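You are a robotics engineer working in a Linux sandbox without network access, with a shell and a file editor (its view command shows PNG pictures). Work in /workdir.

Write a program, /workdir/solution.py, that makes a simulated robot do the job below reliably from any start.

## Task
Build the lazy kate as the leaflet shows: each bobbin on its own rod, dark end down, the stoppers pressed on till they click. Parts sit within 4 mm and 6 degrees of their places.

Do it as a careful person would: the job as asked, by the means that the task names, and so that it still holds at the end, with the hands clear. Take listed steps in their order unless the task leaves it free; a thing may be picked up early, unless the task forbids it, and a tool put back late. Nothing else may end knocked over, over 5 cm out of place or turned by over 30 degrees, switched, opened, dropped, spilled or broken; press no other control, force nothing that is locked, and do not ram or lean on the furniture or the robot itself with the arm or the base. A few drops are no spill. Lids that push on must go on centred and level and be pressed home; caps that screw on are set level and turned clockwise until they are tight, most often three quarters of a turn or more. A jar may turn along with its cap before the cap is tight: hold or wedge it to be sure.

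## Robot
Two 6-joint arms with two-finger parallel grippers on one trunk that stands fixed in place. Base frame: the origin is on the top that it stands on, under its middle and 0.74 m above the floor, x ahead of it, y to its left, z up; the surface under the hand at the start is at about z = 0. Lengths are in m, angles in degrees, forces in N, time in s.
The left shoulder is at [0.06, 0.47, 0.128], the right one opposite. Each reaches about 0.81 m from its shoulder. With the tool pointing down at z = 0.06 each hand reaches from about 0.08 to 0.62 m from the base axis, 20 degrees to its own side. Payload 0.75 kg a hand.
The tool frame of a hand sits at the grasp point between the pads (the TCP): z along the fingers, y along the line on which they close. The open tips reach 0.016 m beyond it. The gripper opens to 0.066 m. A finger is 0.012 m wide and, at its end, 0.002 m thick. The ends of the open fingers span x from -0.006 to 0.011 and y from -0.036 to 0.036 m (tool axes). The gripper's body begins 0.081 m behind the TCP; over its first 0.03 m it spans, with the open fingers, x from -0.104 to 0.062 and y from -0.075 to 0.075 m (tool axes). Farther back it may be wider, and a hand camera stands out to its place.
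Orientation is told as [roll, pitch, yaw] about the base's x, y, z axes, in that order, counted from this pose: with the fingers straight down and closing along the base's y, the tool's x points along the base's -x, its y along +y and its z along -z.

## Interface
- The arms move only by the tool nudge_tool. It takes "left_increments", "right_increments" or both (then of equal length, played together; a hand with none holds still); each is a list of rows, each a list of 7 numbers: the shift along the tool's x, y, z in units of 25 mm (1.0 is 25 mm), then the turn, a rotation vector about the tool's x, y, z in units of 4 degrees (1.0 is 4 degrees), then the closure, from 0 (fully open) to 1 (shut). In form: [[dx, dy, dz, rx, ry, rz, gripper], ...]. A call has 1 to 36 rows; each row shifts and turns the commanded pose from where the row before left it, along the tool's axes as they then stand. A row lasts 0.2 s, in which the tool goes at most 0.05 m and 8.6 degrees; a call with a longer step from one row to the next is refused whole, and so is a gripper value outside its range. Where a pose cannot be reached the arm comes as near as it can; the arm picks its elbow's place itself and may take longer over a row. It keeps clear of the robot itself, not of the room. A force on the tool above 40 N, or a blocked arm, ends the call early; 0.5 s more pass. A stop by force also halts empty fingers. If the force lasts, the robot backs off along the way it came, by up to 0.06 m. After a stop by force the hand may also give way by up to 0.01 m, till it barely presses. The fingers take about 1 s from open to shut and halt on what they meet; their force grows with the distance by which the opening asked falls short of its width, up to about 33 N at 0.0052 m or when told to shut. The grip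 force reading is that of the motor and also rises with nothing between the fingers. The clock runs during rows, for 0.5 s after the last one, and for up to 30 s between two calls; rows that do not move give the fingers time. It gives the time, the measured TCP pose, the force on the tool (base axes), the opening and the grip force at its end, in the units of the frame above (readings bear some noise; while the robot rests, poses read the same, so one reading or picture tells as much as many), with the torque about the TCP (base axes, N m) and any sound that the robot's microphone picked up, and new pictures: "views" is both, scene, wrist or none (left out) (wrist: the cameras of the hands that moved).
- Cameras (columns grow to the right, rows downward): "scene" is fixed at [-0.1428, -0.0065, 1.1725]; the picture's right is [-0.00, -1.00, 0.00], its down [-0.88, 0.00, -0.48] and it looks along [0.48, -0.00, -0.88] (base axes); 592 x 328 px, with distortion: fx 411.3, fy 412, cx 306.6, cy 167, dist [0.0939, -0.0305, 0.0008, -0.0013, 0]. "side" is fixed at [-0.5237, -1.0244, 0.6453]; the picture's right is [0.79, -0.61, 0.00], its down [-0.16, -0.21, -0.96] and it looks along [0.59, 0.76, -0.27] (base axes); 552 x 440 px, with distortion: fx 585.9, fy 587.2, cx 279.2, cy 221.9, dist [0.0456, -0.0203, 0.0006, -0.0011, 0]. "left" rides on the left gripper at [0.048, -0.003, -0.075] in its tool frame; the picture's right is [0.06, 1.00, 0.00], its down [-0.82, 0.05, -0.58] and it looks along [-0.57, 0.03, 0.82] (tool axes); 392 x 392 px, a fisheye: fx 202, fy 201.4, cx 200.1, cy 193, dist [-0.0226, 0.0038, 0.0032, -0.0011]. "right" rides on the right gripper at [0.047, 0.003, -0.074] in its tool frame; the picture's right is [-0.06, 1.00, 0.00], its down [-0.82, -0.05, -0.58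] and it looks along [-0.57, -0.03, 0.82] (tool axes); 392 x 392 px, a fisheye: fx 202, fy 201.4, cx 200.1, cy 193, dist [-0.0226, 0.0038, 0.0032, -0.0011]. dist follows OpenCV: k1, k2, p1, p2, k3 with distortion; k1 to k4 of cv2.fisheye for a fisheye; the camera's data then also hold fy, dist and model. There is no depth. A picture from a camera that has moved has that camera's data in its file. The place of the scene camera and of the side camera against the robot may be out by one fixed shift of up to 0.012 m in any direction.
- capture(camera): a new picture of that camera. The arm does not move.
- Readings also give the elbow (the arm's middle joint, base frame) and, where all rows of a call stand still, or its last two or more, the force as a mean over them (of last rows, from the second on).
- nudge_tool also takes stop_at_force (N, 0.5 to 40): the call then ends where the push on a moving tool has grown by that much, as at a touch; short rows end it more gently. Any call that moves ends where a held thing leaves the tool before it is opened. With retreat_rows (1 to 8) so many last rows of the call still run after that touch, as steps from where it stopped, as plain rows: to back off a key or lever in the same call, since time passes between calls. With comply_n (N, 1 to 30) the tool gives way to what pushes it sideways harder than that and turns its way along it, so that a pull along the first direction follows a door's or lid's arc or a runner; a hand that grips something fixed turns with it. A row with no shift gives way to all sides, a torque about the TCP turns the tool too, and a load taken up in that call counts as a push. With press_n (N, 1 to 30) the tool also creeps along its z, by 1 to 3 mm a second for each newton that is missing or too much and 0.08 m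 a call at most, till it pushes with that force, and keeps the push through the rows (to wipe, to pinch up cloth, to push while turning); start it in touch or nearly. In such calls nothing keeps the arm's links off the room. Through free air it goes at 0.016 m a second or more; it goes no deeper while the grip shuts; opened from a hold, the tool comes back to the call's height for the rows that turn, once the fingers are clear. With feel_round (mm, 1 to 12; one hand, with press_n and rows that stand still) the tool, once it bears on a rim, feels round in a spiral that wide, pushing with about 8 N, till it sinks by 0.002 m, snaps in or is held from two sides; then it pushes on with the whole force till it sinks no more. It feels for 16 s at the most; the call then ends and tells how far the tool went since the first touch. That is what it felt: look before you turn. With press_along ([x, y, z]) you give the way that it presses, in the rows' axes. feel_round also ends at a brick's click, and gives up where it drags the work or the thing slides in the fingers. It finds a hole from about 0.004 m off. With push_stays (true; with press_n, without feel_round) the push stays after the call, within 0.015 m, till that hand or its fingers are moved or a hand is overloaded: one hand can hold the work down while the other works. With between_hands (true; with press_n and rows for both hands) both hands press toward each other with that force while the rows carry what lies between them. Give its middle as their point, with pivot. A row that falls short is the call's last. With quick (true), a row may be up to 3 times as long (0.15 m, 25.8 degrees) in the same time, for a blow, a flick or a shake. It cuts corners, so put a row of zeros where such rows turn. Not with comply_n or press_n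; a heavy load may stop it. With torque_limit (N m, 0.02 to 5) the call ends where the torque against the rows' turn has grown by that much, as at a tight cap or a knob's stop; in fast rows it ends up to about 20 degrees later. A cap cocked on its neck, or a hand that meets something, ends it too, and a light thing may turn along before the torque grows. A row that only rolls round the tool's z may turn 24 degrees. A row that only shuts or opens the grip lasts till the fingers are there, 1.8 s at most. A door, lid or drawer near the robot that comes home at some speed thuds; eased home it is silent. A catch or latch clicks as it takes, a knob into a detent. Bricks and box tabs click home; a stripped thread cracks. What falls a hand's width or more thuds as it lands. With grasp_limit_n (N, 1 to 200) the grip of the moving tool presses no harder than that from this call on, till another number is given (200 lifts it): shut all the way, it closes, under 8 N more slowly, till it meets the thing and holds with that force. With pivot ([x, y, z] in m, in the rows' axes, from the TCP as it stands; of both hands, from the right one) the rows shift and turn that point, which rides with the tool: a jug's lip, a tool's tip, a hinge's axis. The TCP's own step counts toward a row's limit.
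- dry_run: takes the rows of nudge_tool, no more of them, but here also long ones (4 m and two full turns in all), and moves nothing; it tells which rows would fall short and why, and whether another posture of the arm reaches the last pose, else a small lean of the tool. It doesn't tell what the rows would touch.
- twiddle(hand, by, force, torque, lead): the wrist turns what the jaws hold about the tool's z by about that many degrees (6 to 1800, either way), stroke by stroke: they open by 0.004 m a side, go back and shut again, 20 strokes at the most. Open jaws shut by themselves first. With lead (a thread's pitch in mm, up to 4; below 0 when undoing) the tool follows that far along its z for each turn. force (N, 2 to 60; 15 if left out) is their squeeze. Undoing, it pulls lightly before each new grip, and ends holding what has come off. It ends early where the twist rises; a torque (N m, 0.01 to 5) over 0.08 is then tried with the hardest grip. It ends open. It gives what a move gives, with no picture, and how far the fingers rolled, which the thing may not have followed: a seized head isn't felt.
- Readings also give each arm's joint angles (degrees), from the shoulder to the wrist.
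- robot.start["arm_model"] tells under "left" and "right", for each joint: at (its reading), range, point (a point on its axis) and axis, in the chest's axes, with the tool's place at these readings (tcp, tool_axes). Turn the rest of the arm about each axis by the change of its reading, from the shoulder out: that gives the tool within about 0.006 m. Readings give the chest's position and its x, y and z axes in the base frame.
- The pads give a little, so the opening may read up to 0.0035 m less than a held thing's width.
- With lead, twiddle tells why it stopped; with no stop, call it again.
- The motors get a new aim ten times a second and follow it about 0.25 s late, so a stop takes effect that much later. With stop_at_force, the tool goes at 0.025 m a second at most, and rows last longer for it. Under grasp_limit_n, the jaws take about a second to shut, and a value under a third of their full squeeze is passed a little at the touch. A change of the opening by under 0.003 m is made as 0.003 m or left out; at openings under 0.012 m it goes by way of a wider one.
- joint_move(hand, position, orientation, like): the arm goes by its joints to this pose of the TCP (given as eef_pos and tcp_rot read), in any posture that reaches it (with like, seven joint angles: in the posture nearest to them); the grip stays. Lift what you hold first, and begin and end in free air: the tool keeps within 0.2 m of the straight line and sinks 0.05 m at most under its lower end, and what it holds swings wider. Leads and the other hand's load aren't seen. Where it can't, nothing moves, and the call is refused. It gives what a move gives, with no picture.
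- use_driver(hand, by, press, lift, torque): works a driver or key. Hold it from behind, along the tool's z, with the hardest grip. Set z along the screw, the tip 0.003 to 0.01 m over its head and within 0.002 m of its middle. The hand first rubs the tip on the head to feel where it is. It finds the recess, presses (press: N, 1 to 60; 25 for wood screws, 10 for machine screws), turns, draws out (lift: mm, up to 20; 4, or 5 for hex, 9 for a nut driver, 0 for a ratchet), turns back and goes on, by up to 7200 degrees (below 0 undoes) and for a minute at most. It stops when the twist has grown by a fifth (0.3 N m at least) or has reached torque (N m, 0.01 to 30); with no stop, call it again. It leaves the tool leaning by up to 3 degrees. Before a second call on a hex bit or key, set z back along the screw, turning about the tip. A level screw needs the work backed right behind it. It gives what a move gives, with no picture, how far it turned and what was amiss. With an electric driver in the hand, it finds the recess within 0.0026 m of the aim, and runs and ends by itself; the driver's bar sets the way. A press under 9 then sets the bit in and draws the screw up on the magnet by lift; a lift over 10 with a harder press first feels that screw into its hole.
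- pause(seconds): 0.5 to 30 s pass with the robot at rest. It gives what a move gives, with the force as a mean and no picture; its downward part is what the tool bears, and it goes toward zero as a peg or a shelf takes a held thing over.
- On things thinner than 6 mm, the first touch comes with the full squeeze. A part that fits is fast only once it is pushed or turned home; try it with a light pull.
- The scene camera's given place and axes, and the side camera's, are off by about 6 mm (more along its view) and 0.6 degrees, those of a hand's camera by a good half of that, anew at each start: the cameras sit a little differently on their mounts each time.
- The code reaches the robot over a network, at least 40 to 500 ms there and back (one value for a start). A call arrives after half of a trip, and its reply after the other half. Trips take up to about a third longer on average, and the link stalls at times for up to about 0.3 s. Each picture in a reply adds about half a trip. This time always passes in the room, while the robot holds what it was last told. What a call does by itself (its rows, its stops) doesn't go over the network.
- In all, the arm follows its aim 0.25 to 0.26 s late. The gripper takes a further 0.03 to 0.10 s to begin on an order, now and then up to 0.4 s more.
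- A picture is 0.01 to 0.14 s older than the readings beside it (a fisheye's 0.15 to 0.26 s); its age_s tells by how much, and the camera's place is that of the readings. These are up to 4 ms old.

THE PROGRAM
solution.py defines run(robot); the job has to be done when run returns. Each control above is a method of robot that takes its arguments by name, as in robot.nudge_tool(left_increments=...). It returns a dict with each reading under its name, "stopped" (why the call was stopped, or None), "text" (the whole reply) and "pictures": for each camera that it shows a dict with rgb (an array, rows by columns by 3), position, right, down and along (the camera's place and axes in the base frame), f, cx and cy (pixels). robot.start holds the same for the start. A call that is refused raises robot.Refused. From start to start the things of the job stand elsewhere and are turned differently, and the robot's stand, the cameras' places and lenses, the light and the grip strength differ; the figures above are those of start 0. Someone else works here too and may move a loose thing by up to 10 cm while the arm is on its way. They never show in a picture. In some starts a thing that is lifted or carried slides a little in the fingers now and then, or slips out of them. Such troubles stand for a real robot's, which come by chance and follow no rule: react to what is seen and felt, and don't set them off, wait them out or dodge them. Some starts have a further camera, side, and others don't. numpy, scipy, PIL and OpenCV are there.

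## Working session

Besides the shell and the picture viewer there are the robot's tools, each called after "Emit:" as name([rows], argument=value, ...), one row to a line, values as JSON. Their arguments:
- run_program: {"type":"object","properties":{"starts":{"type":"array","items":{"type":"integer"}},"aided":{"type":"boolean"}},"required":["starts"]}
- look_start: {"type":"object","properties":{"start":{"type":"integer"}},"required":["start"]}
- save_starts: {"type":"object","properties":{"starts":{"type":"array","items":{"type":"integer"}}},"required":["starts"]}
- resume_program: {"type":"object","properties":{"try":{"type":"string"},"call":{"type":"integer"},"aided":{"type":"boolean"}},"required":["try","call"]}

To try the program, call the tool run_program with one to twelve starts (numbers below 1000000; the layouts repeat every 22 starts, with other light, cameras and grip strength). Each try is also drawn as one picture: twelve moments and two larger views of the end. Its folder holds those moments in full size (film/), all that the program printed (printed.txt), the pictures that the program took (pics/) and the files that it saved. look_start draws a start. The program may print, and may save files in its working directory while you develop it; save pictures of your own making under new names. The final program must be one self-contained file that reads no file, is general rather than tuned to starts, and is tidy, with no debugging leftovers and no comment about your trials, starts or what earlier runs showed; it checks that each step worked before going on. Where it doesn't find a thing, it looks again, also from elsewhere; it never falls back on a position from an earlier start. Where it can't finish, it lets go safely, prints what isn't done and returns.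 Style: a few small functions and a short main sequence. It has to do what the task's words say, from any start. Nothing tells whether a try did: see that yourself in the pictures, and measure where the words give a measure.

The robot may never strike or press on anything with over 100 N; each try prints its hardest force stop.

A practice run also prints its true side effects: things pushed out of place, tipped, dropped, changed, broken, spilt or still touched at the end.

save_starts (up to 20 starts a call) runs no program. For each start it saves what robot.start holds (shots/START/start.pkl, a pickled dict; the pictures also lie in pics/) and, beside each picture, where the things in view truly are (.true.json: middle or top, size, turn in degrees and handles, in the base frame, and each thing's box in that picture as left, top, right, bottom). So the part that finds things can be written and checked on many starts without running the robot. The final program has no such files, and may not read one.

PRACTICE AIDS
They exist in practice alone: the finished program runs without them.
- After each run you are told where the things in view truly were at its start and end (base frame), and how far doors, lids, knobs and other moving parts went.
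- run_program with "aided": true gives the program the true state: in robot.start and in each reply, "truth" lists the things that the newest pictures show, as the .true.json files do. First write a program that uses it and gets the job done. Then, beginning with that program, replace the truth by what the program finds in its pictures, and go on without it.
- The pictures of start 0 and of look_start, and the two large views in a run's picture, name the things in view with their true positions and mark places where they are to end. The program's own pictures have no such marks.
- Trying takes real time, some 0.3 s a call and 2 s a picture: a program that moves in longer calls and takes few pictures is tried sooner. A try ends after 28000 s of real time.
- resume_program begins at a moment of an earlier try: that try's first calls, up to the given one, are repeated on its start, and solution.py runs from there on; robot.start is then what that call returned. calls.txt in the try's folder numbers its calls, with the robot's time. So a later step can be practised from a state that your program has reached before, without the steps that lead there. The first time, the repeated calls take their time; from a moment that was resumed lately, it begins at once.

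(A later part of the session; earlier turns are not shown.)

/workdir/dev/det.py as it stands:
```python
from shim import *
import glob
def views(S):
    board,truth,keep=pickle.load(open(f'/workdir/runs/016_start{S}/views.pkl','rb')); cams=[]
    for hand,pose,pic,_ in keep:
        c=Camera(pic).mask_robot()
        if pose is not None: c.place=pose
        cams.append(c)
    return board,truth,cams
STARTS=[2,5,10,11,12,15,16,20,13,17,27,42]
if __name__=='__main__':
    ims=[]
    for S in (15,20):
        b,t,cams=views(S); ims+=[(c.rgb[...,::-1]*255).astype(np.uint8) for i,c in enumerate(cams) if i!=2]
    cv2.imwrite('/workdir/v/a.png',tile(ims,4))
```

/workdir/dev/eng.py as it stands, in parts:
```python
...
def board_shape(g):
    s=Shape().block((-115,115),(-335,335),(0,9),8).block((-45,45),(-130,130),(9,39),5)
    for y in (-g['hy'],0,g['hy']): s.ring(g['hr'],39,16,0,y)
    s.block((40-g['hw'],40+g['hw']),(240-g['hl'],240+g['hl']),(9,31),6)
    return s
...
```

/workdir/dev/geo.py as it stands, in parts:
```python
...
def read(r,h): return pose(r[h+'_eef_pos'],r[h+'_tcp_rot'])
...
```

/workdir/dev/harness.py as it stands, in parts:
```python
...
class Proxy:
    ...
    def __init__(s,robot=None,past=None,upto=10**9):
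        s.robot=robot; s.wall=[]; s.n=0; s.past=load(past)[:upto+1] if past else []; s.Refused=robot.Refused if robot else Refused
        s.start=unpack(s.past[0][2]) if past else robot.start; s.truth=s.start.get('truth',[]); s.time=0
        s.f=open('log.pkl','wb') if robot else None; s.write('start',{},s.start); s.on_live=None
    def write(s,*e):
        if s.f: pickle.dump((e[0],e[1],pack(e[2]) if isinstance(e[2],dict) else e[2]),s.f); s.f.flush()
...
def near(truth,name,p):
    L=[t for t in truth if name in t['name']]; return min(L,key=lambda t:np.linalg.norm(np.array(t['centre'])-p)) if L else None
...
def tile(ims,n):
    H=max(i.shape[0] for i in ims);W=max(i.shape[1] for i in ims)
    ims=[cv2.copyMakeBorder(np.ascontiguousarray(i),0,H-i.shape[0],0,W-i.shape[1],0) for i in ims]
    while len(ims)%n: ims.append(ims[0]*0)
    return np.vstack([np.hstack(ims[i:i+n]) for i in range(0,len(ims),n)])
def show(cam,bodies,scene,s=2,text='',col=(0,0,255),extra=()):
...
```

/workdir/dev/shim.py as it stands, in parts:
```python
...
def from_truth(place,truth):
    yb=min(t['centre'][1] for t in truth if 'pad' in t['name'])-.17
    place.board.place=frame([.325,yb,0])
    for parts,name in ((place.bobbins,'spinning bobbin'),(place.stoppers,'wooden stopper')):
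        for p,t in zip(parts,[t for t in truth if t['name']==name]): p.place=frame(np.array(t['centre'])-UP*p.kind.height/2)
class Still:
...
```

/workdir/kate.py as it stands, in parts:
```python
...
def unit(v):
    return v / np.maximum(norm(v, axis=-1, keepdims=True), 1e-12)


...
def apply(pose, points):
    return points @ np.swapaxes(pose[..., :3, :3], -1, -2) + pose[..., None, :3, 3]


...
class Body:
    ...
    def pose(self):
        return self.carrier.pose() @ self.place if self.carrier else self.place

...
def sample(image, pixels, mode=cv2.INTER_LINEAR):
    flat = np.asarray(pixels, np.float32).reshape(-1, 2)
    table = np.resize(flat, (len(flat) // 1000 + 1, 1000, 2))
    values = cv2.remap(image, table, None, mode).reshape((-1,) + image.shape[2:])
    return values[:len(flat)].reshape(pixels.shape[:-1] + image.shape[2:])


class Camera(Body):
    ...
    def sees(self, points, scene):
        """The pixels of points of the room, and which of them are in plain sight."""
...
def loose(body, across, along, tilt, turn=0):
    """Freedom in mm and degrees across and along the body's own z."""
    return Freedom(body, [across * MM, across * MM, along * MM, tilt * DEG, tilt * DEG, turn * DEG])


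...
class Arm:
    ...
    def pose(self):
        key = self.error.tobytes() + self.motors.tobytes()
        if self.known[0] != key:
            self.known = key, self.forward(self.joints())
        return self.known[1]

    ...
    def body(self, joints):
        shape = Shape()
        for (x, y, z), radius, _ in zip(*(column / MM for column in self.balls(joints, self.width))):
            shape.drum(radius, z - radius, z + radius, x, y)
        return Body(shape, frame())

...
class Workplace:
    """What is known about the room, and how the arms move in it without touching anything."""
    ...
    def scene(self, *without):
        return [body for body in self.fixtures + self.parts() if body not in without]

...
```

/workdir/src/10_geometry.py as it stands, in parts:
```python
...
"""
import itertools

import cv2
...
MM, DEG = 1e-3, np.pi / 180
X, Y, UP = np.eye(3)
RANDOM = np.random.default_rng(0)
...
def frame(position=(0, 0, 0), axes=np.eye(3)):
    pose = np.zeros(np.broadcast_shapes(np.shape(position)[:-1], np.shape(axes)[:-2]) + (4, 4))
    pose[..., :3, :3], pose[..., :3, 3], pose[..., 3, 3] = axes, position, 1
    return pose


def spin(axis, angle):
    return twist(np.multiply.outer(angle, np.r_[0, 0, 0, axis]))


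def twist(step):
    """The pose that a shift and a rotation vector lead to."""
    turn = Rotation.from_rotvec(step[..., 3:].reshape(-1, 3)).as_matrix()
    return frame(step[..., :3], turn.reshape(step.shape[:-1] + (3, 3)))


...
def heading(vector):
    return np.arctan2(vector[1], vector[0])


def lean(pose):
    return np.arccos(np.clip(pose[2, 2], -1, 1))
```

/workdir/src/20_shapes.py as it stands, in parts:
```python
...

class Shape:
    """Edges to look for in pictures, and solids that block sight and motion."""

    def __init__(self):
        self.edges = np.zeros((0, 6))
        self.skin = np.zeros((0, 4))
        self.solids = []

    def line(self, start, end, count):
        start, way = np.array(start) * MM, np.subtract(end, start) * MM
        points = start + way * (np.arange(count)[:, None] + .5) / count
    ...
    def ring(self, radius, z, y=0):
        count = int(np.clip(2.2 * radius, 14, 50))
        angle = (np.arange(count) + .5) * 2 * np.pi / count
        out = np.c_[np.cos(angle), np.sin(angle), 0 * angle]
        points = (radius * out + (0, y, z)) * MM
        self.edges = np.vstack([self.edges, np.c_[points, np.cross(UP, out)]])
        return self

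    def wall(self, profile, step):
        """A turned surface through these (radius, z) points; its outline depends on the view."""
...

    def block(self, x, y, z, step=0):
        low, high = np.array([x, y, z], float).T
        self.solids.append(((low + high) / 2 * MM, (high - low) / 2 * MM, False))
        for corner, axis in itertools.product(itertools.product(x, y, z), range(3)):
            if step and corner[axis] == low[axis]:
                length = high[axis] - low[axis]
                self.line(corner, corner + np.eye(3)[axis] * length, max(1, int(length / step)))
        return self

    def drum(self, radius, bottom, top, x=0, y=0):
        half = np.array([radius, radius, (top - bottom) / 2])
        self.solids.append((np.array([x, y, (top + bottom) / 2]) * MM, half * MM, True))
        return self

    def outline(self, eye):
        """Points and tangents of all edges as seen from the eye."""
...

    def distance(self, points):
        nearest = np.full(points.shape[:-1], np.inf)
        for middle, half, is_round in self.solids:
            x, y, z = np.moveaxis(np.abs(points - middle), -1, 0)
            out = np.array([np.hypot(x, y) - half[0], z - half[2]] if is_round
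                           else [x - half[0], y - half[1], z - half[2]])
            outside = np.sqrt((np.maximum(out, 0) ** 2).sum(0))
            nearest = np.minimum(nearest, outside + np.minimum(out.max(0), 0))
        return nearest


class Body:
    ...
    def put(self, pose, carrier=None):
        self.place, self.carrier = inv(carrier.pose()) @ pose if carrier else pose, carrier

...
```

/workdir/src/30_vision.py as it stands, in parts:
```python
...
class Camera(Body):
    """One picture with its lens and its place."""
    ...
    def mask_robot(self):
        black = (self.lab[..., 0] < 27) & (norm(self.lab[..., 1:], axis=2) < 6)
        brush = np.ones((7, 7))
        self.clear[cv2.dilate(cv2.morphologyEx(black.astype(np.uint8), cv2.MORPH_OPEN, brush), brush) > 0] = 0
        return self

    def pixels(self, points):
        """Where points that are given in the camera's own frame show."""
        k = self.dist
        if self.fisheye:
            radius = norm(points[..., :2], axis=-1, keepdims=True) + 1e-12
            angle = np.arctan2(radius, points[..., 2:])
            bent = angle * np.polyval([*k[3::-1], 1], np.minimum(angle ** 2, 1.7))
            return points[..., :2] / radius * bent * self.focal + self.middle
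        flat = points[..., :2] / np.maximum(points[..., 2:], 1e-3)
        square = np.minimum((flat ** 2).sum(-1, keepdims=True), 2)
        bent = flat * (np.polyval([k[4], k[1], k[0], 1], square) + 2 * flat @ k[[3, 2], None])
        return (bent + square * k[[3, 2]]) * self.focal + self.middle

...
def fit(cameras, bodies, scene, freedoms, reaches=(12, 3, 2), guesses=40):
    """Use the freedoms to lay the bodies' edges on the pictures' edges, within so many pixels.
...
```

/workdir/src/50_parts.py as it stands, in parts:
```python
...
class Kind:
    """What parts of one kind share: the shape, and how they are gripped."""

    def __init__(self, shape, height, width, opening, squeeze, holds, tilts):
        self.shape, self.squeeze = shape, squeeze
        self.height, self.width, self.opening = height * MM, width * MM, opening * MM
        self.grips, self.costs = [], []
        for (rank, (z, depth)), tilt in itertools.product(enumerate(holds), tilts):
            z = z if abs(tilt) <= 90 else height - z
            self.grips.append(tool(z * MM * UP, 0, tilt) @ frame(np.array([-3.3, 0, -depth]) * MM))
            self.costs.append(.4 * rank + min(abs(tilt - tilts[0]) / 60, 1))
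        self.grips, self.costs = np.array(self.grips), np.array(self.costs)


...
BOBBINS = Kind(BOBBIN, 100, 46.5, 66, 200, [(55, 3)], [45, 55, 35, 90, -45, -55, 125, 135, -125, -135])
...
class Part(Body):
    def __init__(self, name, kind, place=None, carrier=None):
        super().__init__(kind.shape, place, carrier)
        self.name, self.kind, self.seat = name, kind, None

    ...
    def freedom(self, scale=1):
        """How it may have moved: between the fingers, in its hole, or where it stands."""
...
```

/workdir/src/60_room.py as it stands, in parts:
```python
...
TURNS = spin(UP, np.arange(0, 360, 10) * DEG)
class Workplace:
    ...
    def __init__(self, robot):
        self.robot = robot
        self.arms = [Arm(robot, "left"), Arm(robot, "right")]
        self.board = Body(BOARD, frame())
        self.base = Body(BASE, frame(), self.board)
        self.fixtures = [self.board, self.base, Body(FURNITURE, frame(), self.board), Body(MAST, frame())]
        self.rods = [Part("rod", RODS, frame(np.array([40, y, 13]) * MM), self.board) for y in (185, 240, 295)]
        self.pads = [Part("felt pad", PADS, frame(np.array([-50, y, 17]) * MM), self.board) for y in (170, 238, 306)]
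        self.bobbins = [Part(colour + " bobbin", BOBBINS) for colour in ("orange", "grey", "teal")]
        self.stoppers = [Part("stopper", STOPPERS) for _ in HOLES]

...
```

View /workdir/v/a.png

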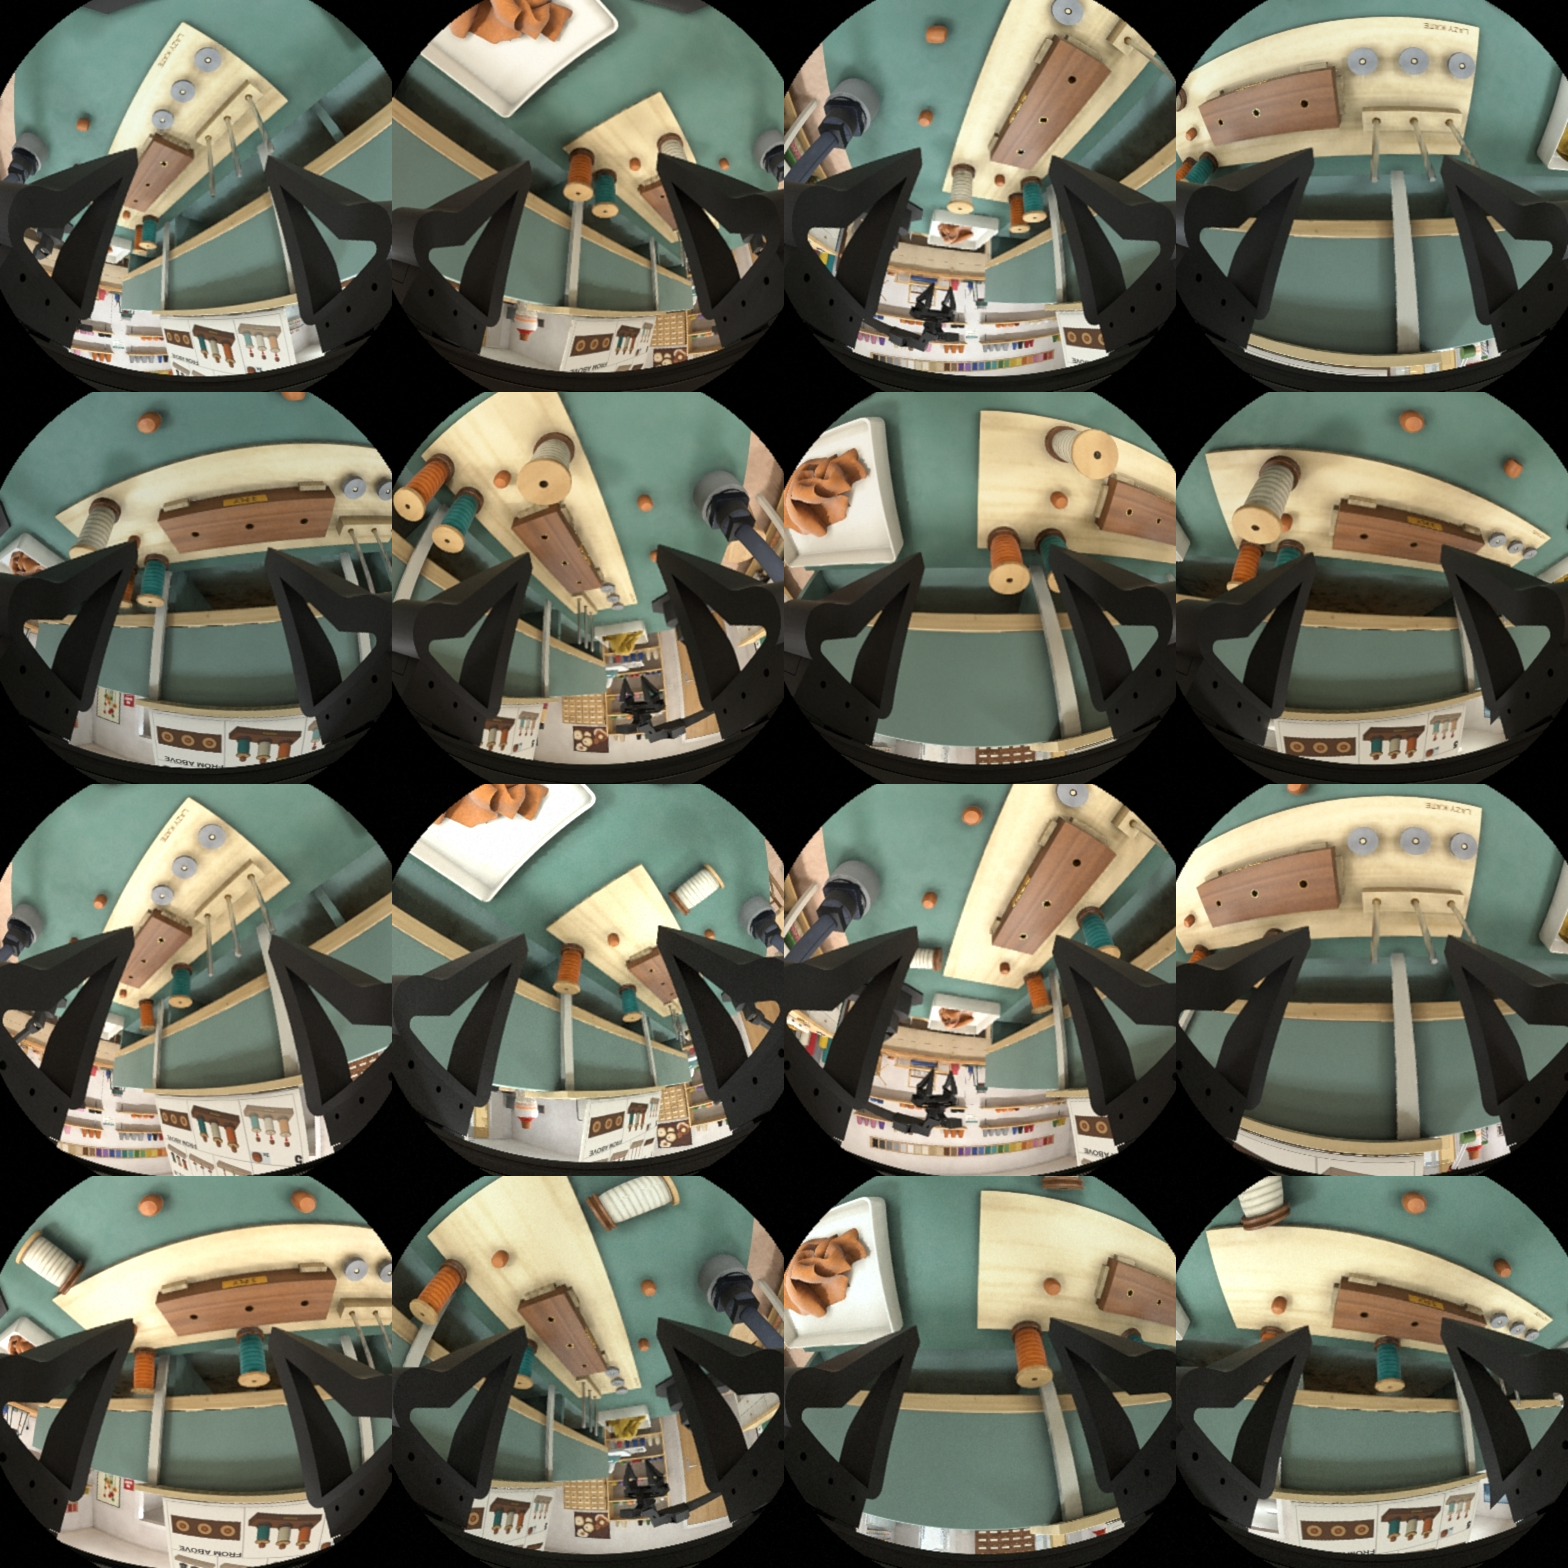

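```bash
cd /workdir/dev; cat > det1.py <<'E'
from det import *
np.set_printoptions(precision=2,suppress=True,linewidth=200)
def feat(rgb):
    l=np.log(rgb+.04); return np.stack([l.mean(-1),l[...,0]-l[...,1],l[...,1]-l[...,2]],-1)
def ringpts(r,z,up,n=16):
    a=np.arange(n)*2*np.pi/n; o=np.c_[np.cos(a),np.sin(a),0*a]
    return (r*o+UP*z)*MM,(np.tile(UP*up,(n,1)) if up else o)
D={}
for S in STARTS:
    r=Still(2); P=Workplace.__new__(Workplace); Arm_=K.Arm; K.Arm=lambda *a:None; P.__init__(r); K.Arm=Arm_
    b,truth,cams=views(S); from_truth(P,truth); tb=[t for t in truth if t['name']=='spinning bobbin']; ts=[t for t in truth if t['name']=='wooden stopper']
    fit([cams[2]],P.scene(),P.scene(),[loose(cams[2],8,10,.7,.7)],(10,3,2))
    for ci,c in enumerate(cams):
        F=feat(c.rgb); kind='scene' if ci==2 else 'wrist'
        def add(name,body,pts,nrm):
            W=apply(body.pose(),pts); u,ok=c.sees(W,P.scene()); ok&=(unit(c.pose()[:3,3]-W)*nrm).sum(1)>.3
            if ok.sum()>=3: D.setdefault((name,kind),[]).append((S,ci,sample(F,u[ok])))
        g=np.array([(x,y,0.) for x in np.linspace(-.22,-.13,5) for y in np.linspace(-.3,.3,15)]); add('mat',P.board,g,UP+0*g)
        g=np.array([(x,y,.009) for x in np.linspace(-.1,.1,8) for y in np.linspace(-.32,.12,15)]); add('board',P.board,g,UP+0*g)
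        g=np.array([(x,y,.039) for x in (-.03,-.015,.015,.03) for y in np.linspace(-.12,.12,15)]); add('base',P.board,g,UP+0*g)
        g=np.array([(-.045,y,.025) for y in (-.12,-.1,-.08,.08,.1,.12)]); add('baseside',P.board,g,-X+0*g)
        for p,t in zip(P.bobbins,tb):
            if t['tilt']==0:
                for z in (35,55,75): add(p.name,p,*ringpts(23.4,z,0))
                add('flangetop',p,*ringpts(17,100,1)); add('darkside',p,*ringpts(28,6,0)); add('darktop',p,*ringpts(25,13,1))
        for p,t in zip(P.stoppers,ts):
            if t['tilt']==0: add('stopside',p,*ringpts(12.6,13,0)); add('stoptop',p,*ringpts(4,25.5,1))
        for p in P.pads: add('felt',p,*ringpts(13,8,1))
        for p in P.rods:
            for z in (50,80,110): add('steel',p,*ringpts(4,z,0))
for k in sorted(D):
    A=np.vstack([d[2] for d in D[k]]); M=np.array([np.median(d[2],0) for d in D[k]])
    ref={(d[0],d[1]):np.median(d[2],0) for d in D[('mat',k[1])]}
    B=np.vstack([d[2]-ref[d[:2]] for d in D[k] if d[:2] in ref])
    sd=lambda A:(np.percentile(A,90,0)-np.percentile(A,10,0))/2.56
    print(k,len(M),np.median(A,0),sd(A),'| rel mat',np.median(B,0),sd(B))
E
python3 det1.py
```

```text
('base', 'scene') 12 [-0.96  0.31  0.28] [0.12 0.03 0.03] | rel mat [-0.18  0.54  0.18] [0.11 0.01 0.02]
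('base', 'wrist') 96 [-0.69  0.26  0.23] [0.17 0.05 0.06] | rel mat [-0.07  0.48  0.13] [0.12 0.05 0.06]
('baseside', 'scene') 6 [-1.36  0.29  0.38] [0.16 0.03 0.03] | rel mat [-0.57  0.52  0.27] [0.13 0.03 0.03]
('baseside', 'wrist') 38 [-1.36  0.32  0.4 ] [0.15 0.03 0.04] | rel mat [-0.75  0.55  0.3 ] [0.08 0.03 0.03]
('board', 'scene') 12 [-0.36  0.11  0.24] [0.19 0.03 0.03] | rel mat [0.44 0.34 0.13] [0.17 0.02 0.03]
('board', 'wrist') 96 [-0.22  0.09  0.22] [0.18 0.05 0.04] | rel mat [0.41 0.31 0.13] [0.16 0.05 0.04]
('darkside', 'scene') 9 [-1.3   0.21  0.3 ] [0.22 0.05 0.07] | rel mat [-0.54  0.44  0.22] [0.22 0.04 0.07]
('darkside', 'wrist') 130 [-1.31  0.24  0.29] [0.24 0.07 0.08] | rel mat [-0.72  0.46  0.2 ] [0.23 0.07 0.08]
('darktop', 'scene') 23 [-1.36  0.22  0.29] [0.32 0.11 0.1 ] | rel mat [-0.55  0.43  0.2 ] [0.31 0.1  0.09]
('darktop', 'wrist') 146 [-1.21  0.25  0.27] [0.28 0.1  0.07] | rel mat [-0.6   0.47  0.18] [0.26 0.1  0.07]
('felt', 'scene') 36 [-0.6   0.01  0.03] [0.07 0.03 0.02] | rel mat [ 0.19  0.24 -0.08] [0.05 0.01 0.01]
('felt', 'wrist') 182 [-0.38  0.    0.02] [0.1  0.02 0.02] | rel mat [ 0.21  0.22 -0.08] [0.07 0.01 0.01]
('flangetop', 'scene') 23 [-0.44  0.19  0.32] [0.15 0.03 0.04] | rel mat [0.38 0.42 0.22] [0.14 0.02 0.04]
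('flangetop', 'wrist') 114 [-0.3   0.16  0.31] [0.17 0.04 0.05] | rel mat [0.33 0.39 0.21] [0.14 0.04 0.04]
('grey bobbin', 'scene') 3 [-0.58  0.08  0.17] [0.06 0.01 0.02] | rel mat [0.15 0.31 0.08] [0.06 0.01 0.02]
('grey bobbin', 'wrist') 139 [-0.48  0.06  0.17] [0.16 0.03 0.03] | rel mat [0.12 0.28 0.07] [0.15 0.02 0.03]
('mat', 'scene') 12 [-0.79 -0.22  0.11] [0.09 0.03 0.02] | rel mat [0. 0. 0.] [0.06 0.01 0.01]
('mat', 'wrist') 96 [-0.61 -0.22  0.1 ] [0.15 0.03 0.02] | rel mat [0. 0. 0.] [0.07 0.01 0.01]
('orange bobbin', 'scene') 9 [-1.15  0.52  0.52] [0.09 0.03 0.08] | rel mat [-0.41  0.74  0.42] [0.05 0.04 0.08]
('orange bobbin', 'wrist') 91 [-1.06  0.55  0.62] [0.17 0.09 0.17] | rel mat [-0.42  0.77  0.51] [0.18 0.08 0.17]
('steel', 'scene') 89 [-0.77  0.11  0.27] [0.12 0.04 0.03] | rel mat [0.02 0.35 0.17] [0.09 0.03 0.03]
('steel', 'wrist') 442 [-0.73  0.02  0.17] [0.21 0.08 0.06] | rel mat [-0.14  0.24  0.07] [0.17 0.07 0.06]
('stopside', 'scene') 3 [-1.09  0.36  0.44] [0.13 0.04 0.07] | rel mat [-0.31  0.6   0.36] [0.14 0.05 0.06]
('stopside', 'wrist') 156 [-1.12  0.39  0.44] [0.18 0.09 0.08] | rel mat [-0.53  0.62  0.34] [0.15 0.09 0.08]
('stoptop', 'scene') 31 [-0.65  0.38  0.35] [0.09 0.03 0.03] | rel mat [0.13 0.6  0.25] [0.07 0.03 0.03]
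('stoptop', 'wrist') 177 [-0.48  0.35  0.34] [0.13 0.06 0.06] | rel mat [0.12 0.57 0.24] [0.06 0.06 0.06]
('teal bobbin', 'scene') 15 [-1.29 -0.34  0.08] [0.08 0.11 0.05] | rel mat [-0.5  -0.11 -0.01] [0.1  0.11 0.04]
('teal bobbin', 'wrist') 147 [-1.18 -0.63  0.07] [0.18 0.17 0.03] | rel mat [-0.6  -0.41 -0.02] [0.17 0.17 0.03]
```

```bash
cd /workdir; python3 - <<'E'
s=open('src/20_shapes.py').read()
s=s.replace('''class Shape:
    """Edges to look for in pictures, and solids that block sight and motion."""
''','''# Colours as logarithms of brightness, red over green and green over blue, and how far each may be off.
COLOURS = {"mat": (-.7, -.22, .1, .5, .08, .06), "pine": (-.3, .1, .23, .35, .06, .06),
           "walnut": (-.85, .28, .26, .35, .08, .08), "beech": (-.45, .17, .32, .4, .07, .08),
           "dark": (-1.3, .23, .29, .35, .12, .11), "hole": (-2, .25, .25, .55, .3, .3),
           "felt": (-.55, 0, .03, .45, .05, .05), "cherry": (-.85, .39, .4, .45, .09, .11),
           "steel": (-.8, .03, .13, .4, .1, .1), "brass": (-.8, .14, .5, .45, .1, .17),
           "orange": (-1, .58, .64, .45, .14, .2), "grey": (-.5, .06, .16, .4, .05, .05),
           "teal": (-1.15, -.62, .07, .45, .22, .08)}


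class Shape:
    """Edges and colours to look for in pictures, and solids that block sight and motion."""
''')
s=s.replace('''        self.solids = []
''','''        self.spots = np.zeros((0, 8))
        self.solids = []
''')
s=s.replace('''    def block(self''','''    def spot(self, colour, points, normals, weight):
        """Spots of a colour. With a weight below zero they lie just outside, where it must not show."""
        points, normals = np.broadcast_arrays(np.multiply(points, MM), normals)
        label = np.tile((list(COLOURS).index(colour), weight / len(points)), (len(points), 1))
        self.spots = np.vstack([self.spots, np.c_[points, normals, label]])
        return self

    def band(self, colour, radius, heights, weight, facing=0):
        """Rings of spots that face outward, up (1) or down (-1)."""
        angle = np.arange(8 * len(heights)) * np.pi / 4 + np.repeat(np.arange(len(heights)), 8)
        out = np.c_[np.cos(angle), np.sin(angle), 0 * angle]
        return self.spot(colour, radius * out + np.repeat(heights, 8)[:, None] * UP, facing * UP if facing else out, weight)

    def block(self''')
s=s.replace('''    def distance(self''','''    def top(self, points):
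        """How high the solids reach at these places."""
        return np.max([(middle[2] + half[2]) * (np.abs(points - middle) < half)[..., :2].all(-1)
                       for middle, half, _ in self.solids], 0)

    def distance(self''')
a=s.index('HOLES =')
s=s[:a]+'''def board_shape():
    shape = Shape().block((-115, 115), (-335, 335), (0, 9), 8).block((23, 57), (167, 313), (9, 31), 6)
    for y in STANDS:
        shape.drum(9, 9, 17, -50, y).spot("felt", [(-62, y, 25), (-38, y, 25)], UP, .1)
    along = np.linspace(-1, 1, 20)
    shape.spot("walnut", list(itertools.product((-33, 0, 33), 120 * along, [39])), UP, 1)
    shape.spot("pine", list(itertools.product((-105, -80, 100), 325 * along, [9])), UP, 1)
    return shape.spot("mat", [*itertools.product([-128], 325 * along, [0]), *itertools.product(105 * along, (-348, 348), [0])], UP, 1)


def bobbin_shape(yarn):
    return (Shape().ring(27.8, .5).ring(28, 13).ring(27.6, 94.5).ring(28, 100).ring(4.5, 100)
            .wall([(21, 15), (22.7, 25), (23.4, 54), (22.8, 80), (21.3, 93)], 3)
            .drum(28, 0, 13).drum(21, 13, 95).drum(22.8, 25, 80).drum(28, 94.5, 100)
            .band(yarn, 23, (22, 38, 54, 70), 2.4).band(yarn, 33, (30, 50, 70), -1.5).band("dark", 28, (4, 9), 1)
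            .band("dark", 19, [0], .4, -1).band("beech", 20, [100], .4, 1).band("beech", 28, [97], .3))


HOLES, SOCKETS, STANDS = (85, 0, -85), (185, 240, 295), (170, 238, 306)
BOARD = board_shape()
BASE = Shape().block((-45, 45), (-130, 130), (9, 39), 5).ring(5.9, 39, 85).ring(5.9, 39).ring(5.9, 39, -85)
ROD = (Shape().ring(5.2, .4).ring(5.9, 19).ring(2.6, 149.6).wall([(5.7, 2), (5.7, 19)], 2)
       .wall([(3.9, 22), (3.9, 148)], 4).drum(5.7, .4, 19).drum(4, 19, 149)
       .band("brass", 4, (5, 14), 1).band("steel", 2, range(28, 150, 23), 2.4).band("steel", 10, (40, 85, 130), -2))
PAD = (Shape().ring(20, 0).ring(20, 8).ring(4.6, 8).wall([(20, 0), (20, 8)], 3).drum(20, 0, 8)
       .band("felt", 10, [8], .4, 1).band("felt", 16, (8, 8), .7, 1).band("felt", 19, (4, 4), 1)
       .band("felt", 14, (0, 0), 1.1, -1).band("felt", 27, (4, 4), -2))
STOPPER = (Shape().ring(10, .3).ring(4.4, 0).ring(9.5, 25).wall([(10, 0), (12.2, 6), (12.6, 13), (12.3, 19), (9.5, 25)], 2)
           .drum(9.5, 0, 25).drum(12.2, 5.5, 19.5).band("cherry", 11, (5, 13, 21), 2).band("cherry", 19, (8, 18), -2)
           .band("cherry", 7, [25], .3, 1).band("cherry", 1.5, [26], .3, 1)
           .band("cherry", 7.5, [0], .3, -1).band("hole", 1.5, [0], .3, -1))
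'''
open('src/20_shapes.py','w').write(s)

s=open('src/30_vision.py').read()
s=s.replace('import itertools\n','')
s=s.replace('''    def pixels(self''','''    @functools.cached_property
    def likeness(self):
        """How like each of the known colours each pixel is."""
        red, green, blue = np.log(cv2.GaussianBlur(self.rgb, (0, 0), .5) + .04).transpose(2, 0, 1)
        colour = np.dstack([(red + green + blue) / 3, red - green, green - blue])
        return np.dstack([np.exp(-.35 * (((colour - known[:3]) / known[3:]) ** 2).sum(2))
                          for known in np.float32(list(COLOURS.values()))])

    def pixels(self''')
s+='''

def resemblance(cameras, shape, poses, scene=()):
    """How well the pictures' colours speak for the shape at each pose, and how much of it is in sight."""
    points = apply(poses, shape.spots[:, :3])
    normals, (colour, weight) = shape.spots[:, 3:6] @ poses[:, :3, :3].transpose(0, 2, 1), shape.spots[:, 6:].T
    score = sight = 0
    for camera in cameras:
        way = camera.pose()[:3, 3] - points
        facing = (unit(way) * normals).sum(2)
        pixels, seen = camera.sees(points, scene)
        column, row = np.rint(pixels * seen[..., None]).astype(int).transpose(2, 0, 1)
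        like = camera.likeness[row, column, colour.astype(int)]
        share = seen * weight * np.minimum(camera.focal[0] / norm(way, axis=2) / 1000, 1)
        inside, outside = share * (weight > 0) * np.maximum(facing, 0), share * (weight < 0) * (np.abs(facing) < .4)
        score, sight = score + (inside * (like - .3) + outside * like).sum(1), sight + inside.sum(1)
    return score, sight
'''
open('src/30_vision.py','w').write(s)
s=open('src/10_geometry.py').read().replace('import itertools\n','import functools\nimport itertools\n'); open('src/10_geometry.py','w').write(s)

s=open('src/50_parts.py').read()
s=s.replace('''    """What parts of one kind share: the shape, and how they are gripped."""

    def __init__(self, shape, height, width, opening, squeeze, holds, tilts):
        self.shape, self.squeeze = shape, squeeze
''','''    """What parts of one kind share: their size, and how they are gripped."""

    def __init__(self, height, width, opening, squeeze, holds, tilts):
        self.squeeze = squeeze
''')
for k in ('ROD','PAD','BOBBIN','STOPPER'): s=s.replace(f'Kind({k}, ','Kind(')
s=s.replace('''    def __init__(self, name, kind, place=None, carrier=None):
        super().__init__(kind.shape, place, carrier)''','''    def __init__(self, name, kind, shape, place=None, carrier=None):
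        super().__init__(shape, place, carrier)''')
open('src/50_parts.py','w').write(s)
s=open('src/60_room.py').read()
s=s.replace('RODS, frame','RODS, ROD, frame').replace('PADS, frame','PADS, PAD, frame').replace('(185, 240, 295)','SOCKETS').replace('(170, 238, 306)','STANDS').replace('bobbin", BOBBINS)','bobbin", BOBBINS, bobbin_shape(colour))').replace('STOPPERS) for','STOPPERS, STOPPER) for')
open('src/60_room.py','w').write(s)
E
cat > src/70_finding.py <<'E'


# ---------------------------------------------------------------- finding things

def grid(*ranges):
    return np.stack(np.meshgrid(*[np.arange(*limits) for limits in ranges]), -1).reshape(-1, len(ranges))


def find_board(place, camera):
    x, y, turn = grid((.15, .5, .015), (-.25, .3, .015), (-.3, .31, .075)).T
    poses = frame(np.c_[x, y, 0 * x]) @ spin(UP, turn)
    place.board.place = poses[resemblance([camera], BOARD, poses)[0].argmax()]
    freedoms = [loose(place.board, 12, 0, 0, 2.5), loose(camera, 2, 8, .2, .2)]
    return fit([camera], place.scene(), place.scene(), freedoms, (10, 4, 2), 100)[1] > .4


def at_rest(place, part, middles):
    """The part's poses with its middle at these, but dropped onto what lies below."""
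    poses = middles @ frame(-UP * part.kind.height / 2)
    points = apply(poses, part.shape.outline(X)[0][::3])
    floor = np.max([body.shape.top(apply(inv(body.pose()), points)) for body in (place.board, place.base)], 0)
    return frame((floor - points[..., 2]).max(1)[:, None] * UP) @ poses


def likely_poses(place, part, cameras):
    """Resting poses at the places where the pictures show the part's chief colour."""
    step = np.clip(part.kind.width / 4, 4 * MM, 10 * MM)
    spots = np.c_[grid((-.34, .2, step), (-.56, .56, step), (0, 1))]
    spots[:, 2] = np.maximum(BOARD.top(spots), BASE.top(spots)) + min(part.kind.width, part.kind.height) * .55
    spots, votes = apply(place.board.pose(), spots), np.zeros(len(spots))
    for camera in cameras:
        pixels, seen = camera.sees(spots, place.scene(part)[:2] + place.scene(part)[4:])
        votes[seen] += sample(camera.likeness[..., int(part.shape.spots[0, 6])].copy(), pixels[seen]) - .25
    postures = np.array([np.eye(4), spin(Y, np.pi), *(TURNS @ spin(Y, np.pi / 2))])
    chosen = []
    while len(chosen) < 150 and votes.max() > 0:
        chosen.append(spots[votes.argmax()])
        votes -= .15 * (norm(spots - chosen[-1], axis=1) < 40 * MM)
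        votes[np.all(spots == chosen[-1], axis=1)] = 0
    return (frame(np.reshape(chosen, (-1, 1, 3))) @ postures).reshape(-1, 4, 4)


def locate(place, part, cameras, middles):
    """Starting from these poses of its middle, lay the part where the pictures show it. Tells how well they do."""
    scene, centre = place.scene(part), frame(UP * part.kind.height / 2)
    poses = at_rest(place, part, middles)
    gaps = np.min([body.shape.distance(apply(inv(body.pose()), (poses @ centre)[:, :3, 3])) for body in scene], 0)
    scores = resemblance(cameras, part.shape, poses)[0] - 9 * (gaps < 0)
    results = []
    for _ in range(min(5, len(poses))):
        pose = poses[scores.argmax()]
        scores[(norm((poses @ centre - pose @ centre)[:, :3, 3], axis=1) < part.kind.width) & (poses[:, :3, 2] @ pose[:3, 2] > .7)] = -9
        for size in (1, .7, .5, .3):
            steps = RANDOM.normal(size=(80, 6)) * size * (.005, .005, .005, .08, .08, 0) * (np.arange(80) > 0)[:, None]
            tried = at_rest(place, part, pose @ centre @ twist(steps))
            pose = tried[resemblance(cameras, part.shape, tried)[0].argmax()]
        part.put(pose)
        match = fit(cameras, [part], scene + [part], [part.freedom(2.5)], (5, 2, 2), 20)[1]
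        score, sight = (value[0] for value in resemblance(cameras, part.shape, part.pose()[None], scene))
        results.append((score / (sight + .3) + match, match, score, sight, part.pose()))
    results.sort(key=lambda result: -result[0])
    part.put(results[0][-1])
    return results
E
python3 build.py; cd dev; cat >> det.py <<'E'
def bare():
    P=Workplace.__new__(Workplace); A=K.Arm
    class Fake:
        def __init__(s,*a): pass
    K.Arm=Fake; P.__init__(None); K.Arm=A; return P
E
cat > det2.py <<'E'
from det import *
for S in range(40):
    if S==28: continue
    r=Still(S); P=bare(); c=Camera(r.start['pictures']['scene']).mask_robot(); t=time.time(); ok=find_board(P,c)
    yb=min(t['centre'][1] for t in r.truth if 'pad' in t['name'])-.17
    print(S,ok,(P.board.place[:3,3]-(.325,yb,0))[:2]*1e3,'%.1f %.2f %.1fs'%(heading(P.board.place[:3,0])/DEG,fit([c],P.scene(),P.scene(),[loose(c,.1,.1,0)],(2,),0)[1],time.time()-t),end=' | ')
E
python3 det2.py
cat > det3.py <<'E'
from det import *
use=eval(sys.argv[1]); ims=[]
for S in map(int,sys.argv[2:]) if sys.argv[2:] else STARTS:
    P=bare(); b,truth,cams=views(S); P.board.place=b
    fit([cams[2]],P.scene(),P.scene(),[loose(cams[2],8,10,.7,.7)],(10,3,2)); cs=[cams[i] for i in use]; t=time.time()
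    for p in P.bobbins+P.stoppers:
        M=likely_poses(P,p,cs)
        if not len(M): print(S,p.name,'none'); continue
        R=locate(P,p,cs,M); tr=near(truth,p.name.split()[-1],p.middle())
        e=(p.middle()-tr['centre'])*1e3; other=[r for r in R if norm((r[-1]-R[0][-1])[:3,3])>.06]; flip=[r for r in R if r[-1][:3,2]@R[0][-1][:3,2]<.7 and r not in other] if 0 else [r for r in R if r[-1][:3,2]@R[0][-1][:3,2]<.7 and norm((r[-1]-R[0][-1])[:3,3])<.11]
        print(S,p.name[:6],e,'%d/%d'%(lean(p.pose())/DEG,tr['tilt']),'%.2f m%.2f s%.2f/%.2f'%R[0][:4],'flip %.2f'%flip[0][0] if flip else '','BAD' if norm(e)>8 or abs(lean(p.pose())/DEG-tr['tilt'])>12 else '')
    print(round(time.time()-t,1),'s')
E
python3 det3.py [0,1,2,3,6] 5 10 16 20
```

```text
0 True [-6.7 -2.9] -0.4 0.76 0.6s | 1 True [-3.1  4.1] 0.2 0.70 0.5s | 2 True [ 5.2 -0.7] 0.1 0.76 0.4s | 3 True [ 15.1 -13.4] -0.4 0.78 0.4s | 4 True [-8.   0.2] 0.3 0.77 0.5s | 5 True [0.4 7.4] 0.9 0.76 0.4s | 6 True [-13.3  -4.6] -0.1 0.72 0.5s | 7 True [ 12.9 -10.2] -0.3 0.76 0.5s | 8 True [18.6 14.2] -0.4 0.72 0.4s | 9 True [-0. -7.] -0.1 0.71 0.6s | 10 True [5.9 4.6] -0.2 0.76 0.5s | 11 True [  0.1 -13.5] 0.4 0.75 0.5s | 12 True [  5.8 -12.9] -0.1 0.72 0.5s | 13 True [1.9 9.4] 0.0 0.73 0.5s | 14 True [-7.6 -2. ] 0.2 0.69 0.5s | 15 True [9.4 4. ] 0.5 0.73 0.5s | 16 False [-3.9 74. ] 0.3 0.38 0.5s | 17 True [13.1  9.7] 0.0 0.68 0.5s | 18 True [-9.1  6.8] -0.2 0.71 0.6s | 19 True [9.7 3.7] -0.3 0.72 0.5s | 20 True [ 9.8 -5.5] 0.2 0.78 0.5s | 21 True [-11.6  -5.3] 0.7 0.75 0.5s | 22 True [ -3.7 -13.9] -0.5 0.71 0.5s | 23 True [13.6  6. ] 0.3 0.72 0.5s | 24 True [-6.  2.] 0.8 0.69 0.4s | 25 True [1.5 3.5] -0.1 0.78 0.5s | 26 True [17.1  9.7] 0.3 0.74 0.5s | 27 True [-14.6   9. ] 0.1 0.75 0.5s | 29 True [22.3  2.4] -0.2 0.71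 0.4s | 30 True [-12.8  17.3] 0.3 0.76 0.4s | 31 True [ 6.8 17.8] 0.0 0.79 0.5s | 32 True [  4.3 -12.8] -0.2 0.75 0.5s | 33 True [-12.5 -19.7] -0.1 0.75 0.5s | 34 True [-9.5 10.6] -0.0 0.71 0.5s | 35 True [-15.7  -4. ] 0.0 0.74 0.5s | 36 True [  8.9 -14. ] 0.2 0.74 0.5s | 37 True [-0.9  7.7] 0.1 0.76 0.6s | 38 True [0.4 0.3] 0.2 0.72 0.5s | 39 True [ 8.3 -5.3] -0.4 0.77 0.5s | 5 orange [ 1.  -0.9 -1.1] 89/90 0.90 m0.66 s0.44/1.45 flip 0.16 
5 grey b [-0.1 -0.1  0.2] 0/0 0.91 m0.78 s0.27/1.72 flip 0.13 
5 teal b [ 0.2 -0.2  0.3] 0/0 0.91 m0.63 s0.52/1.56 flip 0.74 
5 stoppe [-1.   0.2 -0. ] 2/0 1.11 m0.86 s0.46/1.49  
5 stoppe [ 0.  -0.4 -0. ] 4/0 1.08 m0.86 s0.34/1.25 flip 0.79 
5 stoppe [-0.3 -0.3  0.2] 0/0 1.02 m0.79 s0.42/1.51 flip 0.80 
5.8 s
10 orange [ 0.6 -0.5  0.3] 10/10 0.91 m0.63 s0.50/1.47 flip 0.68 
10 grey b [-0.3 -0.4  0.6] 0/0 0.91 m0.69 s0.38/1.47 flip 0.15 
10 teal b [ 0.3 -0.4  0.5] 9/10 0.73 m0.46 s0.58/1.85 flip 0.55 
10 stoppe [ 0.1 -0.5  0.2] 3/0 1.08 m0.86 s0.33/1.28 flip 1.03 
10 stoppe [-0.3 -0.9  2.3] 80/94 0.98 m0.69 s0.47/1.31 flip 0.91 BAD
10 stoppe [ 0.  -0.8  0.2] 3/0 1.04 m0.86 s0.21/0.90 flip 0.71 
5.4 s
16 orange [ 1.2 -0.   0.8] 0/0 0.85 m0.62 s0.38/1.36 flip 0.65 
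16 grey b [ 0.1 -0.1  0.1] 0/0 0.88 m0.66 s0.38/1.39 flip 0.17 
16 teal b [0.5 0.2 0.2] 9/10 0.74 m0.48 s0.48/1.52 flip 0.59 
16 stoppe [-0.6  0.6  0.2] 1/0 1.12 m0.85 s0.48/1.45 flip 0.88 
16 stoppe [-0.3  0.1  0.3] 3/0 1.05 m0.84 s0.37/1.49 flip 0.78 
16 stoppe [-0.6  0.3  4.2] 6/180 0.95 m0.78 s0.31/1.48 flip 0.92 BAD
5.6 s
20 orange [-0.9 -0.2  0.3] 10/11 0.95 m0.61 s0.86/2.25 flip 0.72 
20 grey b [-149.6  218.7  -22.4] 83/0 0.16 m0.21 s-0.09/1.52 flip 0.08 BAD
20 teal b [ 0.3 -0.2  0.1] 0/0 0.95 m0.61 s0.73/1.84 flip 0.62 
20 stoppe [-0.8 -0.4  0.1] 1/0 1.07 m0.86 s0.36/1.44  
20 stoppe [-0.1 -0.2 -0.4] 3/0 1.07 m0.82 s0.52/1.74 flip 0.82 
20 stoppe [ 0.1 -1.3 -0.3] 4/0 1.04 m0.80 s0.45/1.52 flip 0.85 
5.7 s
```

```bash
cd /workdir/dev; cat > det4.py <<'E'
from det import *
ims=[]
for S,idx in ((16,2),(10,0),(15,0)):
    b,truth,cams=views(S); t=[t for t in truth if t['name']=='wooden stopper'][idx]; row=[]
    for c in cams:
        u,ok=c.sees(np.array([t['centre']]),[])
        if not ok[0]: continue
        im=cv2.getRectSubPix(c.rgb,(32,32),tuple(float(x) for x in u[0])); row.append(cv2.resize((im[...,::-1]*255).astype(np.uint8),None,fx=6,fy=6,interpolation=cv2.INTER_CUBIC))
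        if S==16:
            l=np.log(cv2.GaussianBlur(im,(0,0),.5)[10:22,10:22]+.04).reshape(-1,3); l=l[l.mean(1).argmin()]; print(l.mean().round(2),(-np.diff(l)).round(2).tolist())
    ims+=(row+[row[0]*0]*7)[:7]
cv2.imwrite('/workdir/v/a.png',tile(ims,7))
E
python3 det4.py
```

```text
-1.13 [0.36000001430511475, 0.36000001430511475]
-1.55 [0.7200000286102295, 0.6499999761581421]
-1.18 [0.3499999940395355, 0.3799999952316284]
-2.18 [0.699999988079071, 0.8700000047683716]
-1.4 [0.5400000214576721, 0.5699999928474426]
-2.4 [0.75, 0.7400000095367432]
```

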